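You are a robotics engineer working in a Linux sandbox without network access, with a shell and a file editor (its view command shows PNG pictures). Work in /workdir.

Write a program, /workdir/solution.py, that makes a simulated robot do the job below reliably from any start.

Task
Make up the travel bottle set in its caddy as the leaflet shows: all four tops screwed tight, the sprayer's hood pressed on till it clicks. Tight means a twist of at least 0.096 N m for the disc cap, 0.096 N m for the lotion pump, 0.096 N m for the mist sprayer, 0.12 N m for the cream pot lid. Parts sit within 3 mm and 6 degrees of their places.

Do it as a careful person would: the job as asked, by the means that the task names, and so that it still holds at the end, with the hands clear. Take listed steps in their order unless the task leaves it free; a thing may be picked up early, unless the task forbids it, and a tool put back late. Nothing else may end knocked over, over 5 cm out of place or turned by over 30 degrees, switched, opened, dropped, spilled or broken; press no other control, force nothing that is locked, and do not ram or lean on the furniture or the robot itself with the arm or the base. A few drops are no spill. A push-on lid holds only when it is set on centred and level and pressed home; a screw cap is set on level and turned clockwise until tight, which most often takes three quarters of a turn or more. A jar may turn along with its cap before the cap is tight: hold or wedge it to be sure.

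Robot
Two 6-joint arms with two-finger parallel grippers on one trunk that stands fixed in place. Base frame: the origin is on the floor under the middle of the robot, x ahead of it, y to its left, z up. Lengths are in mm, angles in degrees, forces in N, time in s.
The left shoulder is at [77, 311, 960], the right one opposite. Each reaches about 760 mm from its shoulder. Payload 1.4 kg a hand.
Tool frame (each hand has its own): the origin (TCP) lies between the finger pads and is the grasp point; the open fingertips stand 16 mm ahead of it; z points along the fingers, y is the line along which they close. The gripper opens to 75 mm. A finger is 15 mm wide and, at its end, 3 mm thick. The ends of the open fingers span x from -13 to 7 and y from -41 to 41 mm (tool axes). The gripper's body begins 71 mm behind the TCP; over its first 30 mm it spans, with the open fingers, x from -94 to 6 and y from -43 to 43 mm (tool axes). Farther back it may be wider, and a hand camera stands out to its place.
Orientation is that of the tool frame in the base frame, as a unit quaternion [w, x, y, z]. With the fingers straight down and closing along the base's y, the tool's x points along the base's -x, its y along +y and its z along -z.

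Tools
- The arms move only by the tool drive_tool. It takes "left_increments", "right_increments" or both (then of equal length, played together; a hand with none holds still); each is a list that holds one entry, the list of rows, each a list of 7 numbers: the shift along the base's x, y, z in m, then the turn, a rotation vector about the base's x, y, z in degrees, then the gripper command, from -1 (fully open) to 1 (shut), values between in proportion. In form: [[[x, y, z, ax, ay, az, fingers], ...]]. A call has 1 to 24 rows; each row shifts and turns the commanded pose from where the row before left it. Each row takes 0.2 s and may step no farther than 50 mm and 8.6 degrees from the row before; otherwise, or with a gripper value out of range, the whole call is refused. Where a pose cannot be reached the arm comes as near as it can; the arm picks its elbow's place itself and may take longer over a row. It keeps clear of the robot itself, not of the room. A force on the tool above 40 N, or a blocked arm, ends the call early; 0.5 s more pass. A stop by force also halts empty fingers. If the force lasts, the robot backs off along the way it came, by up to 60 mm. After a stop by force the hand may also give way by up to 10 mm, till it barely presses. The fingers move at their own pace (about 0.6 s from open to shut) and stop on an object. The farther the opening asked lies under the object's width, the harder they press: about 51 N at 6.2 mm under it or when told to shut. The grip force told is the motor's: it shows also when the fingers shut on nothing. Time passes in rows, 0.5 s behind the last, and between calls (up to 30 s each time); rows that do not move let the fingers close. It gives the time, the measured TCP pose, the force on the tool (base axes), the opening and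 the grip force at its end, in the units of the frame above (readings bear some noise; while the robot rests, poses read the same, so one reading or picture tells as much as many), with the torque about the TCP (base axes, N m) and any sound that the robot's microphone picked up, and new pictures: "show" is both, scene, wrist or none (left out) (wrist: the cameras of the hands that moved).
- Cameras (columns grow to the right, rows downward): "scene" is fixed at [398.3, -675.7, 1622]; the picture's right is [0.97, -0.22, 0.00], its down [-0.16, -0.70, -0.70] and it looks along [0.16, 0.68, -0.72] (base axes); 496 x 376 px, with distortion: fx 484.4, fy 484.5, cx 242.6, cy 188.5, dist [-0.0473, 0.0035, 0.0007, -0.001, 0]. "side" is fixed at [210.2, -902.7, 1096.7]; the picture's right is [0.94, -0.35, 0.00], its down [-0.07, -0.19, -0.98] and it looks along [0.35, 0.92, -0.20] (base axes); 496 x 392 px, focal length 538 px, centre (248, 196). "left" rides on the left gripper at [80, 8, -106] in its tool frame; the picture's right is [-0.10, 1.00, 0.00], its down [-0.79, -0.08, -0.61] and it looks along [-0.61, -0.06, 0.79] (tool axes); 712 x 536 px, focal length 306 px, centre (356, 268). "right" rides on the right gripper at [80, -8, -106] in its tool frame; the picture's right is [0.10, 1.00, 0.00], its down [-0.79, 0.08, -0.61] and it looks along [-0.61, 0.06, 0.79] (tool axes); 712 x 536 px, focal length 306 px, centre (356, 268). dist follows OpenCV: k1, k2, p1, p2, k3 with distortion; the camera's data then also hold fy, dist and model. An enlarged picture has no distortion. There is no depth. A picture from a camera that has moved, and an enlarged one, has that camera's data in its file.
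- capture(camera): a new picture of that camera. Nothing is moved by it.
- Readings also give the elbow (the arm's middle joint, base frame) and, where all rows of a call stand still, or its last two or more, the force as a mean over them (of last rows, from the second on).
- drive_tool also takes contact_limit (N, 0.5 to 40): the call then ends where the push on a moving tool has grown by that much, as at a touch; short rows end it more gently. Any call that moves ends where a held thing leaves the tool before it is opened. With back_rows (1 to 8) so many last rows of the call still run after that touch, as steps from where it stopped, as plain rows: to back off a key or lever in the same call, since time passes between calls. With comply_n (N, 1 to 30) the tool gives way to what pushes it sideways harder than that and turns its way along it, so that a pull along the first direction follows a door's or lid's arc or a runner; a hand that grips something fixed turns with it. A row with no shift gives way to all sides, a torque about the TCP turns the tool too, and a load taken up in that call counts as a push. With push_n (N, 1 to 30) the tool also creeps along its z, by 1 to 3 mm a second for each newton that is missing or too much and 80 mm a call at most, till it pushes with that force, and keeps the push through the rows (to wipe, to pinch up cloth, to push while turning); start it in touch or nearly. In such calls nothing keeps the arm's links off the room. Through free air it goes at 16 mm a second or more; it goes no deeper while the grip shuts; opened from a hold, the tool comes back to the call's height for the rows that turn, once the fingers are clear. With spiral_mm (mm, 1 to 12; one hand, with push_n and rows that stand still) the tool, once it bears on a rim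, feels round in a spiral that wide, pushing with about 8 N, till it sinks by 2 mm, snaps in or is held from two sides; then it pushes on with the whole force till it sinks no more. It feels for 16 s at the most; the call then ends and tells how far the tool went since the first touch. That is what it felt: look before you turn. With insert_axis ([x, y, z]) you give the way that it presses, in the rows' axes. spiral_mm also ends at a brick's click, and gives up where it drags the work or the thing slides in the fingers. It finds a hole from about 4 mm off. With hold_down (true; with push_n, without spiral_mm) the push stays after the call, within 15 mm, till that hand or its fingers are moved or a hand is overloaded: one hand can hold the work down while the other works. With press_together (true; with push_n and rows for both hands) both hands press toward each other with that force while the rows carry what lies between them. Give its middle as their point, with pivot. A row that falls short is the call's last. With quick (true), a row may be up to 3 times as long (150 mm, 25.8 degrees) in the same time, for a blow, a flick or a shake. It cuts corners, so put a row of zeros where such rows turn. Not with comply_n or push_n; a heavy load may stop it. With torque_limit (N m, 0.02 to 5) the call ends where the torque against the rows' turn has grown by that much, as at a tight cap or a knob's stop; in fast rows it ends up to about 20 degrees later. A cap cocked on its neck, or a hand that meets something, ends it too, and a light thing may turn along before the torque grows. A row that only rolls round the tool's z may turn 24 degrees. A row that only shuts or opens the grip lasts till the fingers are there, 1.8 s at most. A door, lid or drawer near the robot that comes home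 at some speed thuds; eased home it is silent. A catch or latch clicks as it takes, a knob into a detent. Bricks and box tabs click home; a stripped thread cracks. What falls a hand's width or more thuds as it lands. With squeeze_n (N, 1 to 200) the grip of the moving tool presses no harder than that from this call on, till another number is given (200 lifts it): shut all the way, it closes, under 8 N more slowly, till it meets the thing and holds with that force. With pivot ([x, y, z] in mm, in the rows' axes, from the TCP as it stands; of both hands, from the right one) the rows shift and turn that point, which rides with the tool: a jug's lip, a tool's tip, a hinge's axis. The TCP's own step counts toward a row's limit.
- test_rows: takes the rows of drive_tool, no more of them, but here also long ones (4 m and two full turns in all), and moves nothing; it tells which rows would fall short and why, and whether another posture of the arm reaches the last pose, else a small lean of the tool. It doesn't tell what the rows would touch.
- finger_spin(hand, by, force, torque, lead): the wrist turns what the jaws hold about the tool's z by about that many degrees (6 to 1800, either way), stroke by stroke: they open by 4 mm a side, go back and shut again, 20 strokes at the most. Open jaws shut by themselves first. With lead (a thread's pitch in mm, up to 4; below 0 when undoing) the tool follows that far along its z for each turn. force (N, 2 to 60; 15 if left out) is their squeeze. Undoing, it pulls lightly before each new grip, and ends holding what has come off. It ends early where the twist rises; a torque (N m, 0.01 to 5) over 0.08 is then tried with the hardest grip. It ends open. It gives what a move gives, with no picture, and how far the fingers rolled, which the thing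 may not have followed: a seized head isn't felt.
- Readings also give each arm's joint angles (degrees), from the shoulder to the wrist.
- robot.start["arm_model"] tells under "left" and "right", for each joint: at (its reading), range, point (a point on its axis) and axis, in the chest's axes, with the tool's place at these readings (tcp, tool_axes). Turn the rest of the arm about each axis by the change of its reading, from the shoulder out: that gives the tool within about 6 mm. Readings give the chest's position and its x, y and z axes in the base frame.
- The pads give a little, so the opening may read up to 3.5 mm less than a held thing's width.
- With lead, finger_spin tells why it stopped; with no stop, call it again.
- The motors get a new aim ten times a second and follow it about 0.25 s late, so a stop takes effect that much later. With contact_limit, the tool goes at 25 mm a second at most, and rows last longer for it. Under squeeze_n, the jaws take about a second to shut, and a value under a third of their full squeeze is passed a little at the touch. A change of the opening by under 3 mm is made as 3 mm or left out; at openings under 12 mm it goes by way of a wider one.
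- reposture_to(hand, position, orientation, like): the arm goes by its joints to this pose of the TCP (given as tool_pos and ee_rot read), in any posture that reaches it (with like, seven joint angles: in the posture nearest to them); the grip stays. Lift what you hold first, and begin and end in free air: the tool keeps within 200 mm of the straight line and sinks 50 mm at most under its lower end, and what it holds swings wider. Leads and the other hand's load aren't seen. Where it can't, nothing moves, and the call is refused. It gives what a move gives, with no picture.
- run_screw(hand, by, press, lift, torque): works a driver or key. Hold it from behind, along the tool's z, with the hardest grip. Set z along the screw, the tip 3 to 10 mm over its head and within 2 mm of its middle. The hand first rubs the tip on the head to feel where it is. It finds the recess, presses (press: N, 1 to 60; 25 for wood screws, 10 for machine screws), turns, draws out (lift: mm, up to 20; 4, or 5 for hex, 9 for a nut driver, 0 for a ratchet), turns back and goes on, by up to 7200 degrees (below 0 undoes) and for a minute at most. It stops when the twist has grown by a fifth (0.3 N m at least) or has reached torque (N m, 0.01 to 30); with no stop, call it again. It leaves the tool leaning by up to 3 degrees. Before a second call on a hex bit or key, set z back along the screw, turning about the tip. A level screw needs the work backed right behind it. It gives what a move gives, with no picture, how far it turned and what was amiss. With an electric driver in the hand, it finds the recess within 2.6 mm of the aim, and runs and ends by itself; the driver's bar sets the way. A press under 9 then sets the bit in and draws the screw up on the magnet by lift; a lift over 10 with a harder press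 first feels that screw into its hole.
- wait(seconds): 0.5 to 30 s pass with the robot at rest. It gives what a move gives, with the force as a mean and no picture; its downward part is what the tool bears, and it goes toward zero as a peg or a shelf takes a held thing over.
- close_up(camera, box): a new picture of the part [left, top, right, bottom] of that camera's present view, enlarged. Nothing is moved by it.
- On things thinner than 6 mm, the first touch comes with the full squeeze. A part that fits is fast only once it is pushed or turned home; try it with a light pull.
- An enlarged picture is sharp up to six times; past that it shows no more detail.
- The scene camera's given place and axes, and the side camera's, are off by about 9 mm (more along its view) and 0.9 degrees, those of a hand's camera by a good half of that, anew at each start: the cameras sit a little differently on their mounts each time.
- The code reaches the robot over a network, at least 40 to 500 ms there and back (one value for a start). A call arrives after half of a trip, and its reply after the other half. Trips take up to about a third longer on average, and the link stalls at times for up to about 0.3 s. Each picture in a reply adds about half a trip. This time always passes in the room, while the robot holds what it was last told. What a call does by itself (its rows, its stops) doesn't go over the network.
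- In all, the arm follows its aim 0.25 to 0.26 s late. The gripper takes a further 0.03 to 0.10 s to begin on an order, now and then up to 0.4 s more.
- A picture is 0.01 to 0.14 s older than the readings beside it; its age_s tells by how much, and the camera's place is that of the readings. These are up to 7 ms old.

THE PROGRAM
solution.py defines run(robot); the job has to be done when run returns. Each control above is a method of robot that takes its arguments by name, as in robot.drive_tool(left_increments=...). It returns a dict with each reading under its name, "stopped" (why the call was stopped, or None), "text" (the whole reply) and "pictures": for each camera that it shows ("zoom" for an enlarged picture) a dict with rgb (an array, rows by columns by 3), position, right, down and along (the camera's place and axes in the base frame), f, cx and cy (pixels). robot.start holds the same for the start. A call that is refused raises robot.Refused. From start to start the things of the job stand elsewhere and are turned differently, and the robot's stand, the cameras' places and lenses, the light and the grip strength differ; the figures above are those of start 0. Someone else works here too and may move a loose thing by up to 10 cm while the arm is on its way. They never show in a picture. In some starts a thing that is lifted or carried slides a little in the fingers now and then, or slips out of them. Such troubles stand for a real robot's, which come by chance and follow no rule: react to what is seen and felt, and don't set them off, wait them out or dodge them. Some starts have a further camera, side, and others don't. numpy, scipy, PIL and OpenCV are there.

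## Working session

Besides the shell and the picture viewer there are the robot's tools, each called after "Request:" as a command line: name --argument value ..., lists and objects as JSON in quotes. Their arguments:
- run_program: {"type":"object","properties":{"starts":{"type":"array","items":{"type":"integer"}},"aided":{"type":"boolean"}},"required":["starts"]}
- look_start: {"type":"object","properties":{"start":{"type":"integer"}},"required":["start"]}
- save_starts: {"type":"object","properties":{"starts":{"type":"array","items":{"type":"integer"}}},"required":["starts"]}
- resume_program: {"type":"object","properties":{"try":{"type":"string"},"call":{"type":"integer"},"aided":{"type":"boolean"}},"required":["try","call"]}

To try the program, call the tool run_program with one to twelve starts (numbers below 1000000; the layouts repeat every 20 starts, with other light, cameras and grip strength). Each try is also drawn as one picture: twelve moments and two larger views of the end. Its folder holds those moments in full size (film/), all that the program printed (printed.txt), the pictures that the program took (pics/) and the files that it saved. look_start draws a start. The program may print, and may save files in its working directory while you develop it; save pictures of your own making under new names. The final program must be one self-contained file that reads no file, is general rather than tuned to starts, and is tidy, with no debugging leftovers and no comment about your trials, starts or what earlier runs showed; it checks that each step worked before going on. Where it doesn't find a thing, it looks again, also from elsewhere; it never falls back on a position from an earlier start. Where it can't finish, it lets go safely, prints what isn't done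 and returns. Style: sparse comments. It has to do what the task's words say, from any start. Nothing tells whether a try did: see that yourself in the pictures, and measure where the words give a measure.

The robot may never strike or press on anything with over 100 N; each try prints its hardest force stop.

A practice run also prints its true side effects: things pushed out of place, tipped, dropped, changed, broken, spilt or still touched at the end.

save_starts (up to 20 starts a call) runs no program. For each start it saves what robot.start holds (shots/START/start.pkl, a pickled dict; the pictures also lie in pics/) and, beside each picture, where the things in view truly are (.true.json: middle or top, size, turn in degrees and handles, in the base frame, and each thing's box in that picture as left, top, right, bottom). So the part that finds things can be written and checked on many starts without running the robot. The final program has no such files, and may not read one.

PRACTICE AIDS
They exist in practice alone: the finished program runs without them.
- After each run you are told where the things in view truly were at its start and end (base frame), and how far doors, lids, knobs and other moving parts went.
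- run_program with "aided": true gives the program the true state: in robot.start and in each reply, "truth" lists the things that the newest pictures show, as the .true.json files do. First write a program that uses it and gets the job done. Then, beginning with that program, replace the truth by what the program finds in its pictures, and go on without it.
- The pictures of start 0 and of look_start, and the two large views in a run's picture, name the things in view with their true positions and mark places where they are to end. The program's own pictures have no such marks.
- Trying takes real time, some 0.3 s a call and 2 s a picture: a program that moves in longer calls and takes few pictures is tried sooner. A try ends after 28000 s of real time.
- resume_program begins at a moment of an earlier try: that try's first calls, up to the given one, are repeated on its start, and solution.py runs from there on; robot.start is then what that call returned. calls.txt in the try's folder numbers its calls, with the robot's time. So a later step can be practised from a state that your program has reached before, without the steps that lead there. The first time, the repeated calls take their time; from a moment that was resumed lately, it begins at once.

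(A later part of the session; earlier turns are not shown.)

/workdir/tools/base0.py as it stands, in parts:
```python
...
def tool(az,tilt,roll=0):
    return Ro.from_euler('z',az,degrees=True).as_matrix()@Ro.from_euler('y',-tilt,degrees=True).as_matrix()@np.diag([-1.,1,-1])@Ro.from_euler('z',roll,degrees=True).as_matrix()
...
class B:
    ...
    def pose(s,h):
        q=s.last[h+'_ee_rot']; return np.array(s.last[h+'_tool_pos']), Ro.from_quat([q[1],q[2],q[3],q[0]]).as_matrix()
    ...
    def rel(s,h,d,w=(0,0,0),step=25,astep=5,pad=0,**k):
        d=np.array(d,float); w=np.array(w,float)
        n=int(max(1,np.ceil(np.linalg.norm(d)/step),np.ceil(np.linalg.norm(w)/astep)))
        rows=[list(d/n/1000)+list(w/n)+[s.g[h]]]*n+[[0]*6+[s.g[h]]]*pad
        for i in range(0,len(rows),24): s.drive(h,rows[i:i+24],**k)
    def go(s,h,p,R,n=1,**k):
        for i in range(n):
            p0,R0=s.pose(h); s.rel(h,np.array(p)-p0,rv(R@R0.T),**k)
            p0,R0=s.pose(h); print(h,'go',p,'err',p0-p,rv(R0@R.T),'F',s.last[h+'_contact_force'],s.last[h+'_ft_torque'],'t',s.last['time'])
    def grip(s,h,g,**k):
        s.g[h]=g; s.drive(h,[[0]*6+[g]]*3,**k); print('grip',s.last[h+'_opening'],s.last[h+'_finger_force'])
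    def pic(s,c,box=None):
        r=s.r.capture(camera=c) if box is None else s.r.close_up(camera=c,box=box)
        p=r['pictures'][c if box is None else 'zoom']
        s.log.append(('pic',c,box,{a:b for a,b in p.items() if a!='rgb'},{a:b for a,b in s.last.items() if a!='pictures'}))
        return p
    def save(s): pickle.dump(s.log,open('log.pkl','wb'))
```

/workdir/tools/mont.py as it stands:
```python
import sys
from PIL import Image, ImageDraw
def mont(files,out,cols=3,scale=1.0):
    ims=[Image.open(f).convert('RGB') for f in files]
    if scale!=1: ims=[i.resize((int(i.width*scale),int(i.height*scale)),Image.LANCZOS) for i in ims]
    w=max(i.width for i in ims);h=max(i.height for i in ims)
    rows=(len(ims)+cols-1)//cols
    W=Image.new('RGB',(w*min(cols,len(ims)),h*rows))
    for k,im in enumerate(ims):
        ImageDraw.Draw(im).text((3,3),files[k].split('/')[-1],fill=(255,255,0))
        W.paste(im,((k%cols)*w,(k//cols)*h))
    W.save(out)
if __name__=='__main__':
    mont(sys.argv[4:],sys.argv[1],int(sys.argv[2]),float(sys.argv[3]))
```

View /tmp/a.png

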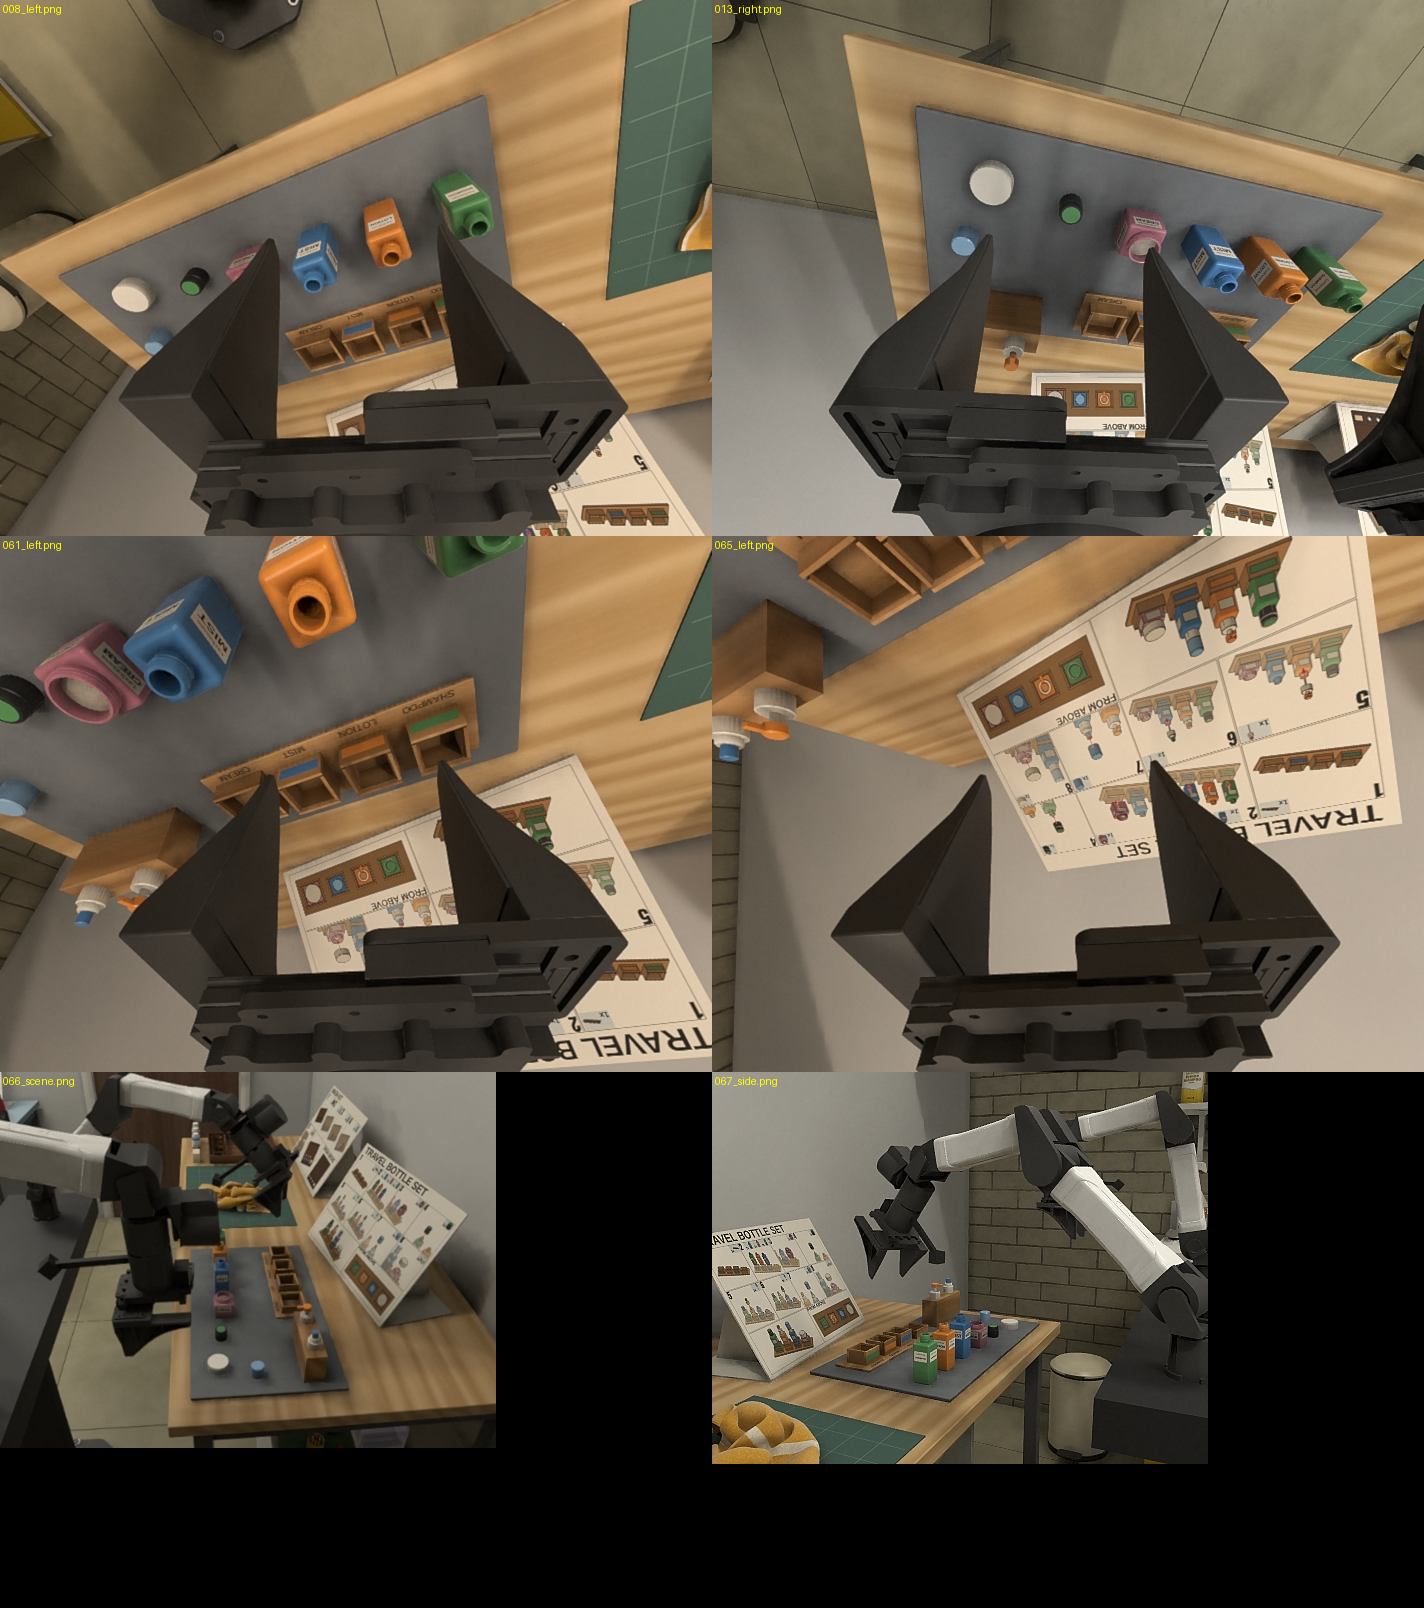

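```bash
cd /workdir; python3 -c "
import pickle,numpy as np
from scipy.spatial.transform import Rotation as Ro
np.set_printoptions(precision=2,suppress=True,linewidth=200)
for i in range(20):
    s=pickle.load(open(f'shots/{i}/start.pkl','rb'))
    o=''
    for c in ['left','right']:
        p=s['pictures'][c]; q=s[c+'_ee_rot']; R=Ro.from_quat([q[1],q[2],q[3],q[0]]).as_matrix()
        o+=f\"{p['rgb'].shape[:2]} {p['f']} {p['cx']} {p.get('dist')} {R.T@(p['position']-s[c+'_tool_pos'])} {R.T@p['along']} | \"
    print(i,o,[ (s['pictures'][c]['f'],'dist' in s['pictures'][c]) for c in ['scene','side']])
"
python3 - <<'E'
from PIL import Image
W=Image.new('RGB',(356*5,268*4))
for i in range(20):
    W.paste(Image.open(f'/workdir/shots/{i}/pics/000_right.png').resize((356,268)),((i%5)*356,(i//5)*268))
W.save('/tmp/a.png')
E
```

```text
0 (536, 712) 306.3 356.0 None [  79.74    7.58 -106.54] [-0.61 -0.06  0.79] | (536, 712) 306.3 356.0 None [  79.79   -7.87 -106.08] [-0.61  0.06  0.79] |  [(484.4, True), (538.5, False)]
1 (536, 712) 306.3 356.0 None [  79.48    7.47 -106.65] [-0.61 -0.06  0.79] | (536, 712) 306.3 356.0 None [  79.16   -8.09 -106.08] [-0.61  0.06  0.79] |  [(484.4, True), (538.5, False)]
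2 (536, 712) 306.3 356.0 None [  79.45    8.06 -107.36] [-0.61 -0.06  0.79] | (536, 712) 306.3 356.0 None [  79.12   -8.01 -105.97] [-0.61  0.06  0.79] |  [(460.4, True), (538.5, False)]
3 (536, 712) 306.3 356.0 None [  79.57    7.45 -107.38] [-0.61 -0.06  0.79] | (536, 712) 306.3 356.0 None [  79.87   -7.81 -105.79] [-0.61  0.06  0.79] |  [(484.4, True), (538.5, False)]
4 (536, 712) 306.3 356.0 None [  79.63    7.45 -107.56] [-0.61 -0.06  0.79] | (536, 712) 306.3 356.0 None [  80.04   -7.83 -105.88] [-0.61  0.06  0.79] |  [(484.4, True), (538.5, False)]
5 (536, 712) 306.3 356.0 None [  79.43    8.   -107.19] [-0.61 -0.06  0.79] | (536, 712) 306.3 356.0 None [  79.44   -8.1  -106.12] [-0.61  0.06  0.79] |  [(484.4, True), (538.5, False)]
6 (536, 712) 306.3 356.0 None [  80.27    7.48 -106.73] [-0.61 -0.06  0.79] | (536, 712) 306.3 356.0 None [  79.46   -7.35 -105.82] [-0.61  0.06  0.79] |  [(484.4, True), (538.5, False)]
7 (536, 712) 306.3 356.0 None [  80.14    7.96 -107.27] [-0.61 -0.06  0.79] | (536, 712) 306.3 356.0 None [  79.59   -7.02 -105.84] [-0.61  0.06  0.79] |  [(484.4, True), (538.5, False)]
8 (536, 712) 306.3 356.0 None [  79.37    7.39 -107.44] [-0.61 -0.06  0.79] | (536, 712) 306.3 356.0 None [  79.71   -7.8  -105.73] [-0.61  0.06  0.79] |  [(484.4, True), (538.5, False)]
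9 (536, 712) 306.3 356.0 None [  79.49    8.03 -107.13] [-0.61 -0.06  0.79] | (536, 712) 306.3 356.0 None [  79.56   -7.93 -105.94] [-0.61  0.06  0.79] |  [(484.4, True), (538.5, False)]
10 (536, 712) 306.3 356.0 None [  79.27    7.6  -107.02] [-0.61 -0.06  0.79] | (536, 712) 306.3 356.0 None [  79.37   -7.87 -105.94] [-0.61  0.06  0.79] |  [(479.9, True), (538.5, False)]
11 (536, 712) 306.3 356.0 None [  79.85    7.98 -107.24] [-0.61 -0.06  0.79] | (536, 712) 306.3 356.0 None [  79.26   -7.56 -106.21] [-0.61  0.06  0.79] |  [(484.4, True), (538.5, False)]
12 (536, 712) 306.3 356.0 None [  80.03    7.77 -107.31] [-0.61 -0.06  0.79] | (536, 712) 306.3 356.0 None [  79.31   -7.63 -105.9 ] [-0.61  0.06  0.79] |  [(484.4, True), (441.2, False)]
13 (536, 712) 306.3 356.0 None [  79.73    7.34 -107.05] [-0.61 -0.06  0.79] | (536, 712) 306.3 356.0 None [  79.94   -7.8  -105.71] [-0.61  0.06  0.79] |  [(436.4, True), (538.5, False)]
14 (536, 712) 306.3 356.0 None [  79.37    7.68 -107.24] [-0.61 -0.06  0.79] | (536, 712) 306.3 356.0 None [  79.66   -7.91 -105.85] [-0.61  0.06  0.79] |  [(484.4, True), (486.4, False)]
15 (536, 712) 306.3 356.0 None [  79.63    8.21 -106.87] [-0.61 -0.06  0.79] | (536, 712) 306.3 356.0 None [  78.86   -7.75 -105.91] [-0.61  0.06  0.79] |  [(484.4, True), (538.5, False)]
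16 (536, 712) 306.3 356.0 None [  79.44    8.09 -107.14] [-0.61 -0.06  0.79] | (536, 712) 306.3 356.0 None [  79.35   -7.77 -106.3 ] [-0.61  0.06  0.79] |  [(436.8, True), (537.7, False)]
17 (536, 712) 306.3 356.0 None [  79.68    8.05 -106.96] [-0.61 -0.06  0.79] | (536, 712) 306.3 356.0 None [  79.72   -8.24 -105.82] [-0.61  0.06  0.79] |  [(484.4, True), (538.5, False)]
18 (536, 712) 306.3 356.0 None [  80.08    7.81 -107.4 ] [-0.61 -0.06  0.79] | (536, 712) 306.3 356.0 None [  79.56   -6.83 -105.71] [-0.61  0.06  0.79] |  [(484.4, True), (538.5, False)]
19 (536, 712) 306.3 356.0 None [  79.61    7.47 -107.27] [-0.61 -0.06  0.79] | (536, 712) 306.3 356.0 None [  79.42   -7.67 -105.9 ] [-0.61  0.06  0.79] |  [(436.8, True), (538.5, False)]
```

View /tmp/a.png

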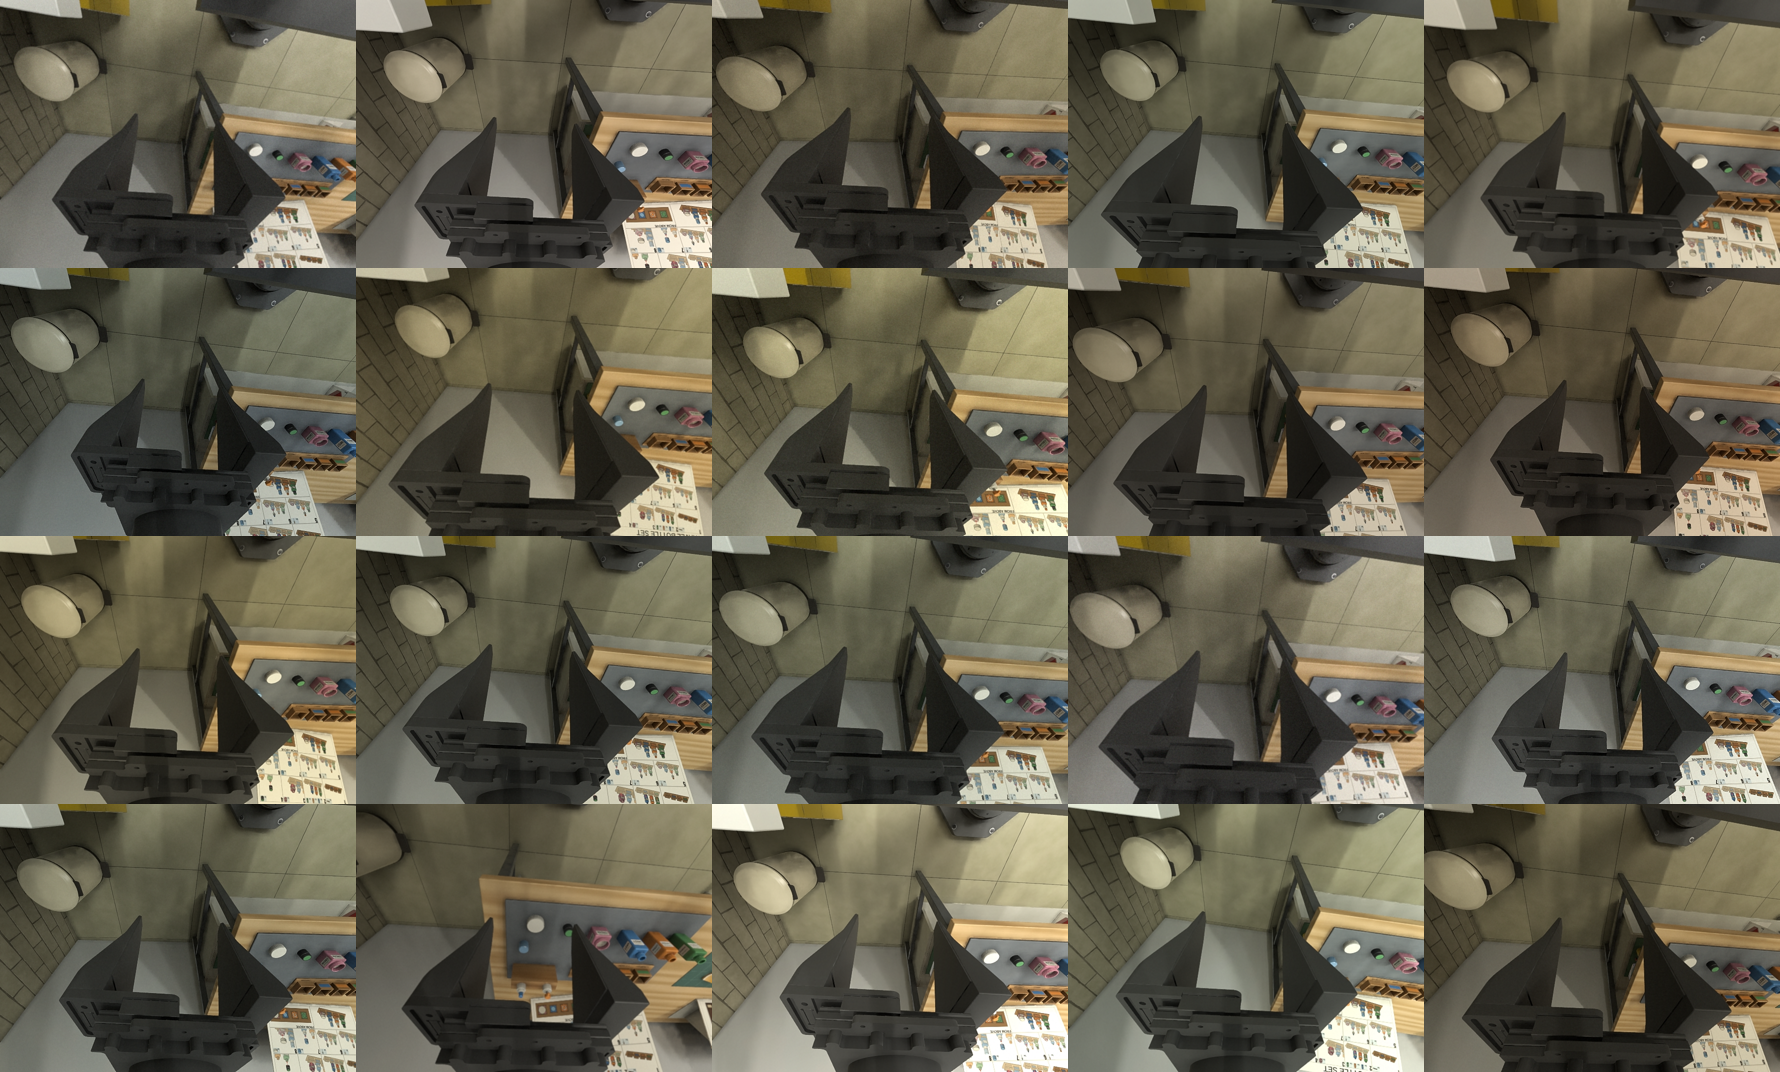

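```bash
cd /workdir; cat > tools/fik.py <<'E'
import numpy as np
def ik(h,p,R):
    """returns joints (deg, left-hand sign convention) and stretch (shoulder to wrist distance)"""
    b=np.array([60,300 if h=='left' else -300,960.])
    W=np.array(p)-R@np.array([44.6,0,166.1])-b
    az=np.arctan2(W[1],W[0]); e=np.array([np.cos(az),np.sin(az),0]); n=np.array([-e[1],e[0],0]); z=R[:,2]
    q6=np.degrees(np.arcsin(z@n)); u=z-(z@n)*n; u/=np.linalg.norm(u)
    P=W-73.9*u; r,zz=P@e-20,P[2]; d=np.hypot(r,zz)
    a6=np.cross(u,n); 
    q7=np.degrees(np.arctan2(-R[:,1]@a6,R[:,0]@a6))
    L1,L2=264.,252.2
    c=(d*d-L1*L1-L2*L2)/(2*L1*L2); bend=np.degrees(np.arccos(np.clip(c,-1,1)))
    up=np.degrees(np.arctan2(zz,r)+np.arctan2(L2*np.sin(np.radians(bend)),L1+L2*np.cos(np.radians(bend))))
    q2=90-up; q4=bend+13.8; pitch=np.degrees(np.arctan2(u@e,-u[2])); q5=180-q2-q4-pitch
    return np.array([np.degrees(az),q2,q4,q5,q6,q7]),d
if __name__=='__main__':
    from kin import tool, ik as ik2
    np.set_printoptions(precision=1,suppress=True)
    for h,p,a,t in [('left',(660,205,845),-40,50),('right',(660,-110,825),40,50),('left',(470,170,920),-10,0),('left',(560,160,900),-15,20),('left',(600,180,880),-10,30),('left',(600,60,880),-25,40),('left',(560,300,860),-70,30),('right',(470,-120,900),15,0),('right',(590,-150,900),15,35),('right',(590,0,880),30,40)]:
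        print(h,p,ik(h,p,tool(a,t)),ik2(h,np.array(p),tool(a,t)))
E
cd tools; python3 fik.py; cd ..
cat tools/base0.py > solution.py; cat >> solution.py <<'E'
T={'green':(500,235,792,55),'orange':(500,160,792,55),'blue':(500,85,792,55),'pot':(500,5,773,42),'disc':(490,-75,760,24),'pump':(658,-110,832,30),'spray':(660,-185,832,30),'hood':(555,-185,761,24),'lid':(480,-160,756,30),'cadL':(655,175,765,75),'cadR':(655,45,765,75),'block':(660,-147,790,80)}
def zoom(b,c,names):
    p=b.pic(c)
    for n in names:
        X=np.array(T[n][:3])-p['position']; z=X@p['along']; u=p['cx']+p['f']*(X@p['right'])/z; v=p['cy']+p['f']*(X@p['down'])/z
        s=p['f']*(T[n][3]+15)/z*np.linalg.norm(X)/z
        s=max(s,45)
        box=[max(0,u-s*1.33),max(0,v-s),min(712,u+s*1.33),min(536,v+s)]
        if box[2]-box[0]<30 or box[3]-box[1]<30: continue
        b.pic(c,[int(x) for x in box])
def run(robot):
    b=B(robot)
    for h,p,a,t,names in [('left',(470,170,920),-10,0,['green','orange','blue']),('left',(430,160,850),-10,20,['green','orange','blue','pot']),('left',(440,160,900),-10,20,[]),('left',(560,160,900),-15,20,['cadL','cadR']),('left',(600,180,880),-10,30,['cadL','cadR']),('left',(600,60,900),-25,40,['cadL','cadR','block','pump']),('left',(560,300,900),-70,30,['cadL','green']),('left',(350,300,950),0,0,[]),
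        ('right',(470,-120,900),15,0,['lid','disc','hood','pot']),('right',(470,-140,820),15,10,['lid','disc','hood']),('right',(430,-120,800),15,30,['lid','disc','hood','pot','block']),('right',(440,-30,830),25,25,['pot','disc','blue']),('right',(480,-150,890),15,25,['block']),('right',(590,-150,900),15,35,['pump','spray','block']),('right',(600,-160,850),10,45,['pump','spray','block']),('right',(590,-100,910),10,40,[]),('right',(590,0,900),30,40,['cadL','cadR'])]:
        b.go(h,p,tool(a,t),2); b.rel(h,[0,0,0]); zoom(b,h,names)
    b.go('right',(500,-100,930),tool(30,40),1)
    b.go('right',(400,-50,950),tool(90,90),1)
    b.go('left',(400,150,950),tool(0,90),1)
    b.pic('right'); b.pic('left'); b.pic('side'); b.pic('scene')
    b.save()
E
```

```text
left (660, 205, 845) (array([  -3.5,   54.1,   67.2,   15. ,  -27.1, -154.5]), np.float64(461.2078504245925)) (array([  3.4,  53.9,   0. ,  67.4,  14.9,  62.8, -25.5]), np.float64(1.1076121464739681e-12))
right (660, -110, 825) (array([ 13.6,  59. ,  63.2,  11. ,  19.9, 162.3]), np.float64(469.0464282092698)) (array([ 13.6,  58.9,   0. ,  63.5,  10.8,  70. , -17.7]), np.float64(2.5143398174671055e-12))
left (470, 170, 920) (array([-16.9,  50.7,  45.6,  83.7,   0. , 173.1]), np.float64(496.4319681946287)) (array([16.9, 50.4,  0. , 46. , 83.6, 90. ,  6.9]), np.float64(2.202463667569717e-13))
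left (560, 160, 900) (array([-15.7,  51.8,  48. ,  60.2,   0.2, 179.4]), np.float64(493.37213831436645)) (array([15.7, 51.5,  0. , 48.5, 60. , 90.2,  0.6]), np.float64(3.968966291230939e-11))
left (600, 180, 880) (array([-12.7,  49.4,  59.2,  41.3,   1.4, 177.6]), np.float64(476.1739413963328)) (array([12.8, 49.2,  0. , 59.6, 41.2, 91.4,  2.4]), np.float64(2.6097746716596106e-13))
left (600, 60, 880) (array([ -23.8,   49.8,   62.7,   27.5,   -0.8, -179.1]), np.float64(469.92138038514895)) (array([23.8, 49.6,  0. , 63.1, 27.4, 89.2, -0.9]), np.float64(2.265868990669127e-12))
left (560, 300, 860) (array([   4.9,   50.9,   59.1,   61.5,  -28.9, -107.3]), np.float64(476.4210617484947)) (array([ -5. ,  50.8,   0. ,  59.2,  61.5,  61.1, -72.8]), np.float64(1.6585998209349703e-13))
right (470, -120, 900) (array([  22.9,   57.5,   37.6,   84.9,    0. , -172.1]), np.float64(505.0687033528998)) (array([22.9, 57.2,  0. , 38.1, 84.7, 90. ,  7.9]), np.float64(1.3761588609564492e-13))
right (590, -150, 900) (array([  15.9,   42.8,   68.1,   34. ,   -0.5, -179.3]), np.float64(459.29018202664463)) (array([15.9, 42.6,  0. , 68.4, 33.9, 90.5,  0.7]), np.float64(4.300258872434764e-13))
right (590, 0, 880) (array([ 29.4,  55.4,  52.3,  32.2,   0.4, 179.6]), np.float64(487.2824824035588)) (array([29.4, 55.2,  0. , 52.8, 32.1, 89.6, -0.4]), np.float64(2.84725215986798e-13))
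```

Request:
run_program --starts '[0]'

```text
start 0: the program ran to its end; ended at 108 s after 116 calls; force stops 0; side effects: none; picture: runs/004_start0/film.png
truly, at the start (base frame, mm): green refill bottle middle [500.0, 235.0, 792.0], turned -90.0 degrees; orange refill bottle middle [500.0, 160.0, 792.0], turned -90.0 degrees; blue refill bottle middle [500.0, 85.0, 792.0], turned -90.0 degrees; pink cream pot middle [500.0, 5.0, 773.0], turned -90.0 degrees; disc cap middle [490.0, -75.0, 760.0], turned -90.0 degrees; lotion pump middle [656.0, -110.0, 803.0], turned -90.0 degrees; mist sprayer middle [660.0, -185.0, 802.0], turned -90.0 degrees; sprayer hood middle [555.0, -185.0, 761.0], turned 180.0 degrees; cream pot lid middle [480.0, -160.0, 756.0], turned -90.0 degrees; hair towel middle [576.0, 576.0, 763.0], its own corners [[556.0, 567.0, 745.0], [682.0, 479.0, 748.0], [667.0, 660.0, 745.0], [465.0, 712.0, 745.0]], 33% lying open
truly, at the end (base frame, mm): green refill bottle middle [500.0, 235.0, 792.0], turned -90.0 degrees; orange refill bottle middle [500.0, 160.0, 792.0], turned -90.0 degrees; blue refill bottle middle [500.0, 85.0, 792.0], turned -90.0 degrees; pink cream pot middle [500.0, 5.0, 773.0], turned -90.0 degrees; disc cap middle [490.0, -75.0, 760.0], turned -90.0 degrees; lotion pump middle [656.0, -110.0, 803.0], turned -90.0 degrees; mist sprayer middle [660.0, -185.0, 802.0], turned -90.0 degrees; sprayer hood middle [555.0, -185.0, 761.0], turned 180.0 degrees; cream pot lid middle [480.0, -160.0, 756.0], turned -90.0 degrees; grey work board middle [575.0, 25.0, 777.0], turned -90.0 degrees; bottle caddy middle [655.0, 110.0, 765.0], turned -90.0 degrees
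, 0.0] t 43.0
left go (350, 300, 950) err [-0.4  0.8 -0.2] [0.   0.11 0.23] F [3.3, 1.4, 0.6] [-0.01, 0.03, 0.02] t 44.0
right go (470, -120, 900) err [ 7.6  3.7 -2.9] [ 0.87 -2.2  -0.05] F [-5.0, -3.0, -2.7] [0.03, -0.08, 0.02] t 49.6
right go (470, -120, 900) err [16.5  5.9  0.5] [ 1.79 -3.93 -0.17] F [-7.5, -2.5, -1.8] [0.08, -0.34, -0.06] t 50.7
right go (470, -140, 820) err [-23.6  -9.3   0.2] [-2.39  6.45 -0.11] F [1.6, 1.6, -0.4] [0.0, 0.04, -0.03] t 55.5
right go (470, -140, 820) err [-2.  -1.  -1.7] [-0.19  0.14  0.09] F [1.8, 0.4, -0.8] [0.0, 0.01, -0.03] t 56.7
right go (430, -120, 800) err [ 1.6 -0.4  1.1] [-0.32  0.26  0.27] F [1.0, 0.2, -0.6] [0.0, 0.03, 0.03] t 61.2
right go (430, -120, 800) err [-0.3  0.3  0.6] [-0.16 -0.31 -0.06] F [2.4, 1.2, -0.2] [0.02, 0.0, 0.04] t 62.2
right go (440, -30, 830) err [ 1.3 -2.1  2.5] [ 0.5  -0.54 -0.55] F [-3.6, -3.4, -0.4] [0.03, -0.03, -0.02] t 67.5
right go (440, -30, 830) err [-0.3  0.   0.4] [ 0.13  0.06 -0.  ] F [-3.8, -2.3, -0.2] [0.0, -0.02, -0.05] t 68.5
right go (480, -150, 890) err [-3.   3.2 -5.6] [-0.41  0.35  0.46] F [0.7, 0.6, -1.2] [-0.03, -0.05, -0.01] t 73.3
right go (480, -150, 890) err [ 1.  -0.3  0.2] [ 0.11  0.08 -0.14] F [-1.8, 0.3, -1.2] [0.0, -0.05, -0.03] t 74.3
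right go (590, -150, 900) err [-0.1 -1.   4.2] [ 0.32 -0.55  0.26] F [-5.5, -1.1, -0.2] [-0.03, -0.02, -0.03] t 77.9
right go (590, -150, 900) err [0.2 0.4 0.3] [-0.09  0.02 -0.21] F [-2.5, 0.2, -0.4] [-0.02, -0.02, 0.02] t 78.9
right go (600, -160, 850) err [-0.8  0.8 -4.3] [-0.2   0.87  0.5 ] F [2.1, 1.0, 1.0] [-0.04, 0.04, 0.03] t 83.0
right go (600, -160, 850) err [ 0.5 -0.3  0. ] [ 0.03  0.01 -0.17] F [4.1, 1.7, -1.2] [0.0, 0.08, -0.02] t 84.0
right go (590, -100, 910) err [-0.2 -1.1  5.1] [ 0.38 -0.73 -0.12] F [-4.9, -1.9, -2.0] [0.01, -0.07, 0.02] t 88.4
right go (590, -100, 910) err [ 0.8 -0.5 -0.5] [ 0.06 -0.03 -0.09] F [-2.3, -0.8, 0.2] [0.03, 0.01, 0.03] t 89.4
right go (590, 0, 900) err [ 1.3 -1.1  2.4] [ 0.04 -0.16 -0.52] F [-6.0, -3.9, -0.6] [0.03, -0.05, -0.02] t 92.6
right go (590, 0, 900) err [ 1.7 -0.2  2.9] [ 0.01 -0.21 -0.04] F [-1.1, 0.5, 0.5] [0.0, 0.01, 0.0] t 93.6
right go (500, -100, 930) err [-4.6  3.4 -6.2] [-0.56  0.88  0.36] F [-3.3, -2.0, -0.4] [0.02, -0.05, 0.02] t 98.0
right go (400, -50, 950) err [ 2.  -0.6  1.4] [ 0.46 -0.8  -0.11] F [1.6, 0.2, -0.8] [-0.05, 0.03, 0.03] t 102.0
left go (400, 150, 950) err [ 0.5 -1.3  3.8] [-0.08 -0.49  0.24] F [-0.1, 0.4, 1.0] [0.03, 0.02, -0.02] t 106.6
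```

```bash
cd /workdir; P=runs/004_start0/pics; ls $P/*.png | xargs -n1 basename | tr '\n' ' '; python3 tools/mont.py /tmp/a.png 5 0.5 $(ls $P/*_left.png $P/*_right.png | grep -v 000_ | sort)
```

```text
000_left.png 000_right.png 000_scene.png 000_side.png 005_left.png 006_zoom.png 007_zoom.png 008_zoom.png 013_left.png 014_zoom.png 015_zoom.png 016_zoom.png 017_zoom.png 022_left.png 026_left.png 027_zoom.png 028_zoom.png 033_left.png 034_zoom.png 035_zoom.png 040_left.png 041_zoom.png 042_zoom.png 043_zoom.png 044_zoom.png 049_left.png 050_zoom.png 051_zoom.png 056_left.png 061_right.png 062_zoom.png 063_zoom.png 064_zoom.png 065_zoom.png 070_right.png 071_zoom.png 072_zoom.png 073_zoom.png 078_right.png 079_zoom.png 080_zoom.png 081_zoom.png 082_zoom.png 083_zoom.png 088_right.png 089_zoom.png 090_zoom.png 091_zoom.png 096_right.png 097_zoom.png 102_right.png 103_zoom.png 104_zoom.png 105_zoom.png 110_right.png 111_zoom.png 112_zoom.png 113_zoom.png 118_right.png 123_right.png 124_zoom.png 125_zoom.png 130_right.png 131_left.png 132_side.png 134_scene.png 
```

View /tmp/a.png

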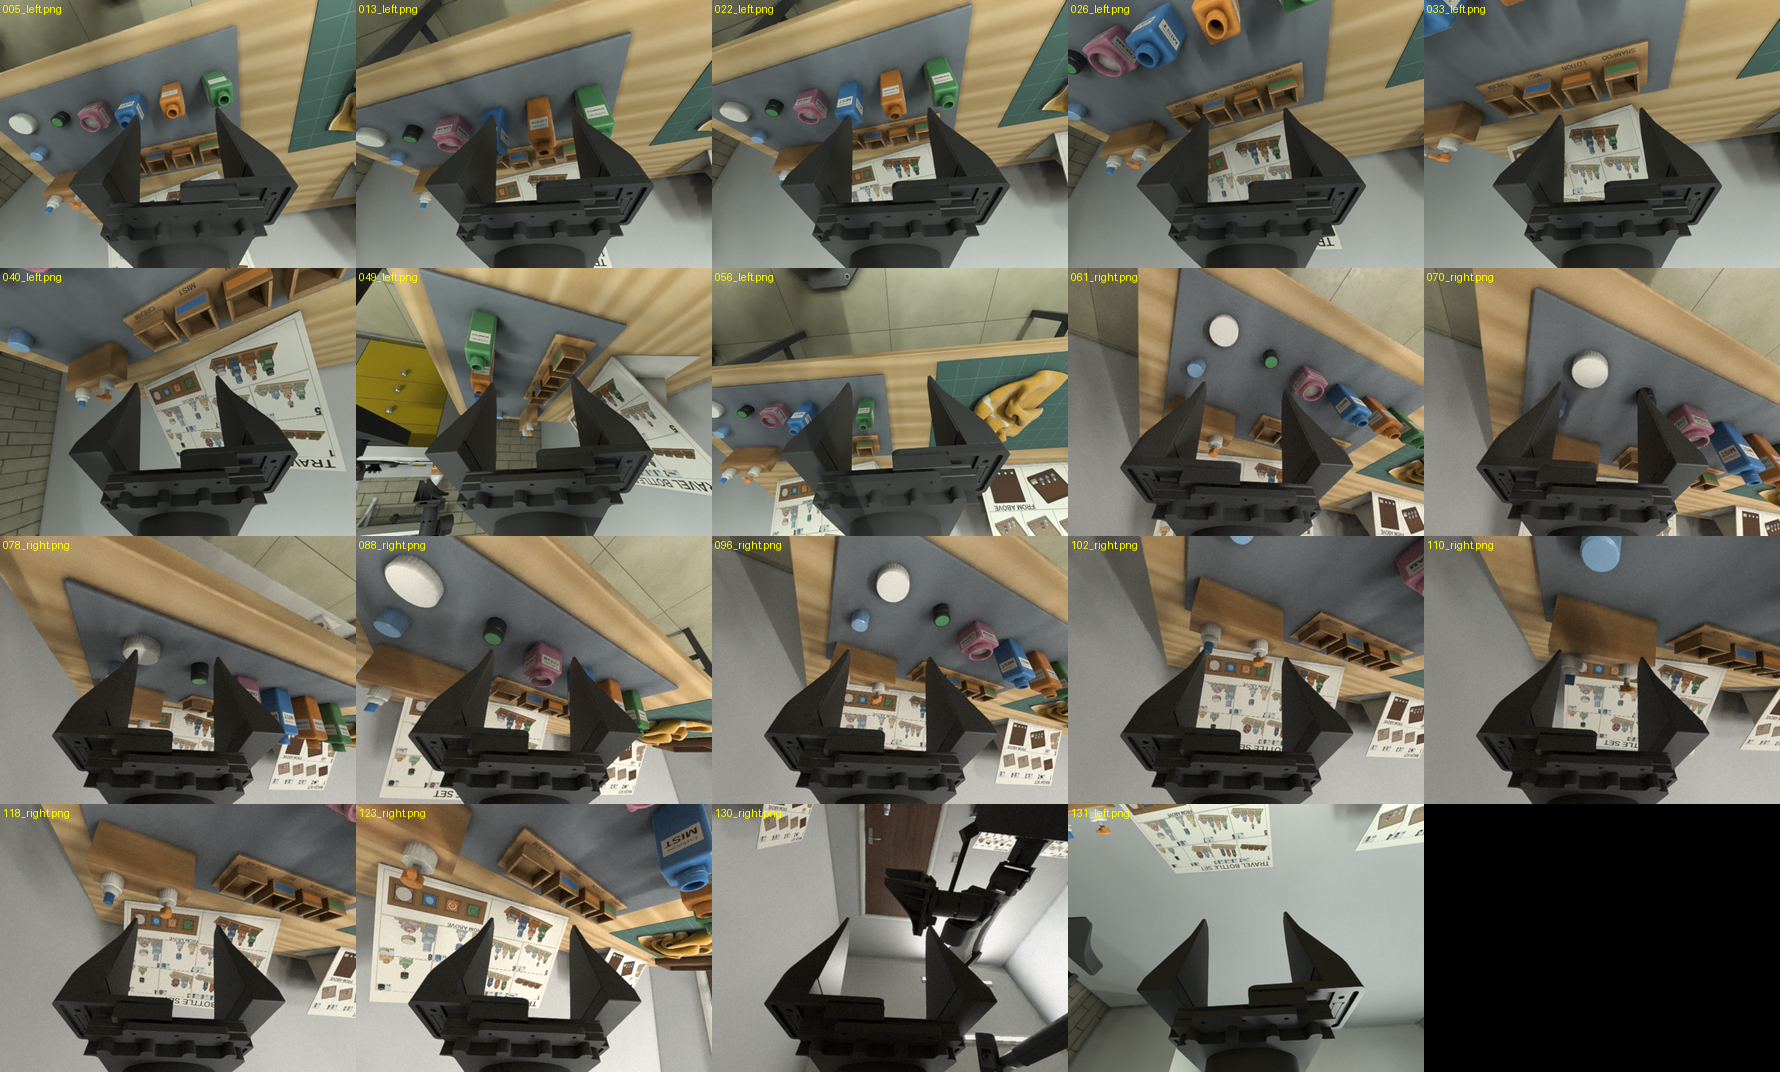

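```bash
cd /workdir; P=runs/004_start0/pics; python3 - <<'E'
from PIL import Image
P='/workdir/runs/004_start0/pics/'
fs=['007','014','017','034','035','042','065','073','079','080','103','104']
W=Image.new('RGB',(500*4,400*3))
for k,f in enumerate(fs):
    W.paste(Image.open(P+f+'_zoom.png').rotate(180).resize((500,376),Image.LANCZOS),((k%4)*500,(k//4)*400))
W.save('/tmp/a.png')
E
```

```text
(no output)
```

View /tmp/a.png

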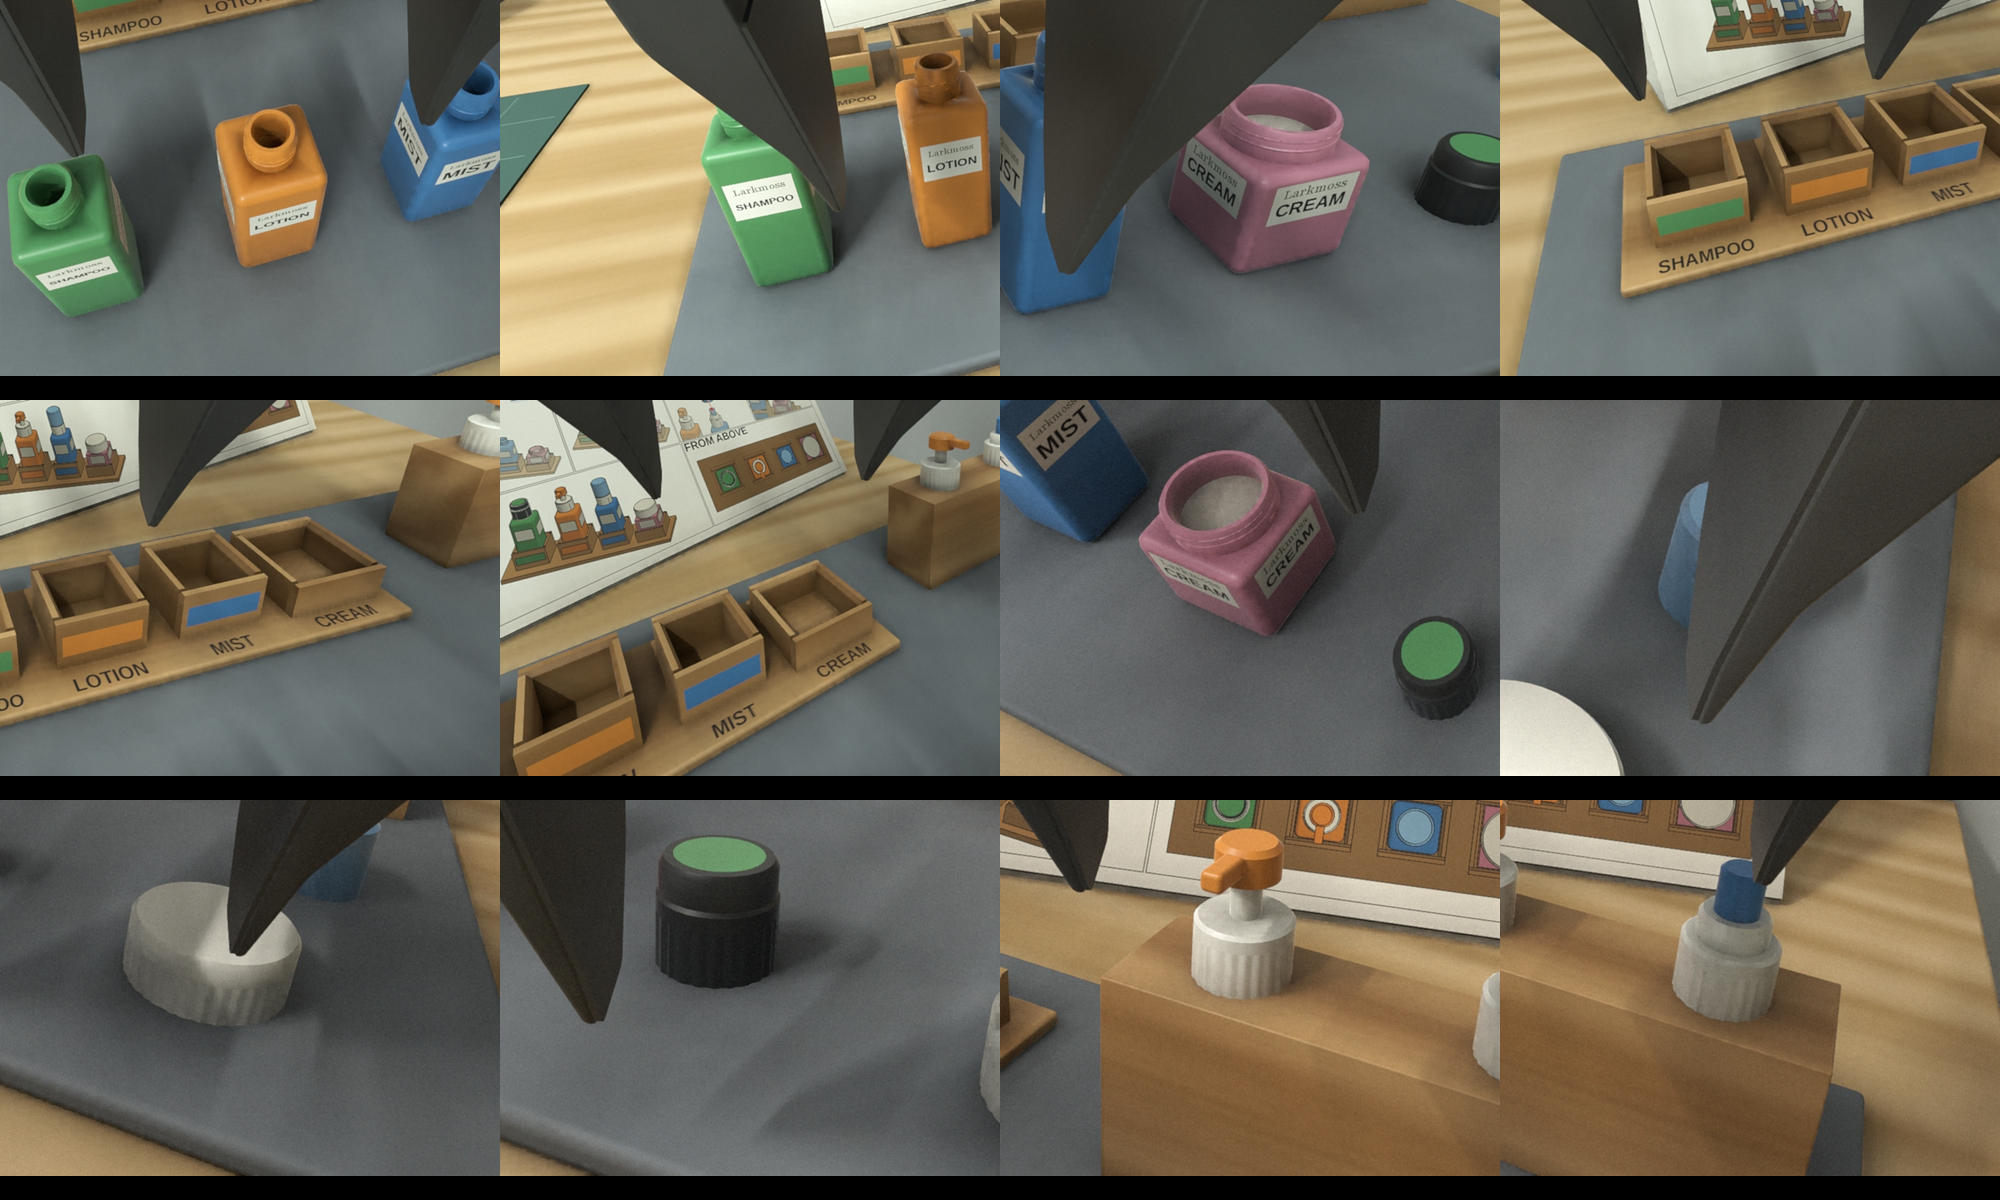

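```bash
cd /workdir; cat tools/base0.py > solution.py; cat >> solution.py <<'E'
def tr(b,n):
    return [(t['name'],t['centre'],t['yaw']) for t in b.last.get('truth',[]) if n in t['name']]
def run(robot):
    b=B(robot); h='left'
    b.go(h,(450,350,950),tool(-20,20)); b.grip(h,1)
    b.go(h,(640,290,860),tool(-50,45),2)
    b.go(h,(650,280,783),tool(-50,45),2); b.pic(h); b.pic('side')
    for i in range(14):
        b.rel(h,[0,-5,0],contact_limit=15); print(b.pose(h)[0],b.last['left_contact_force'],tr(b,'caddy'))
        if b.last['stopped']: break
    b.pic(h); b.pic('scene')
    b.rel(h,[0,30,0]); b.rel(h,[0,0,80]); b.pic(h)
    b.save()
E
```

```text
(no output)
```

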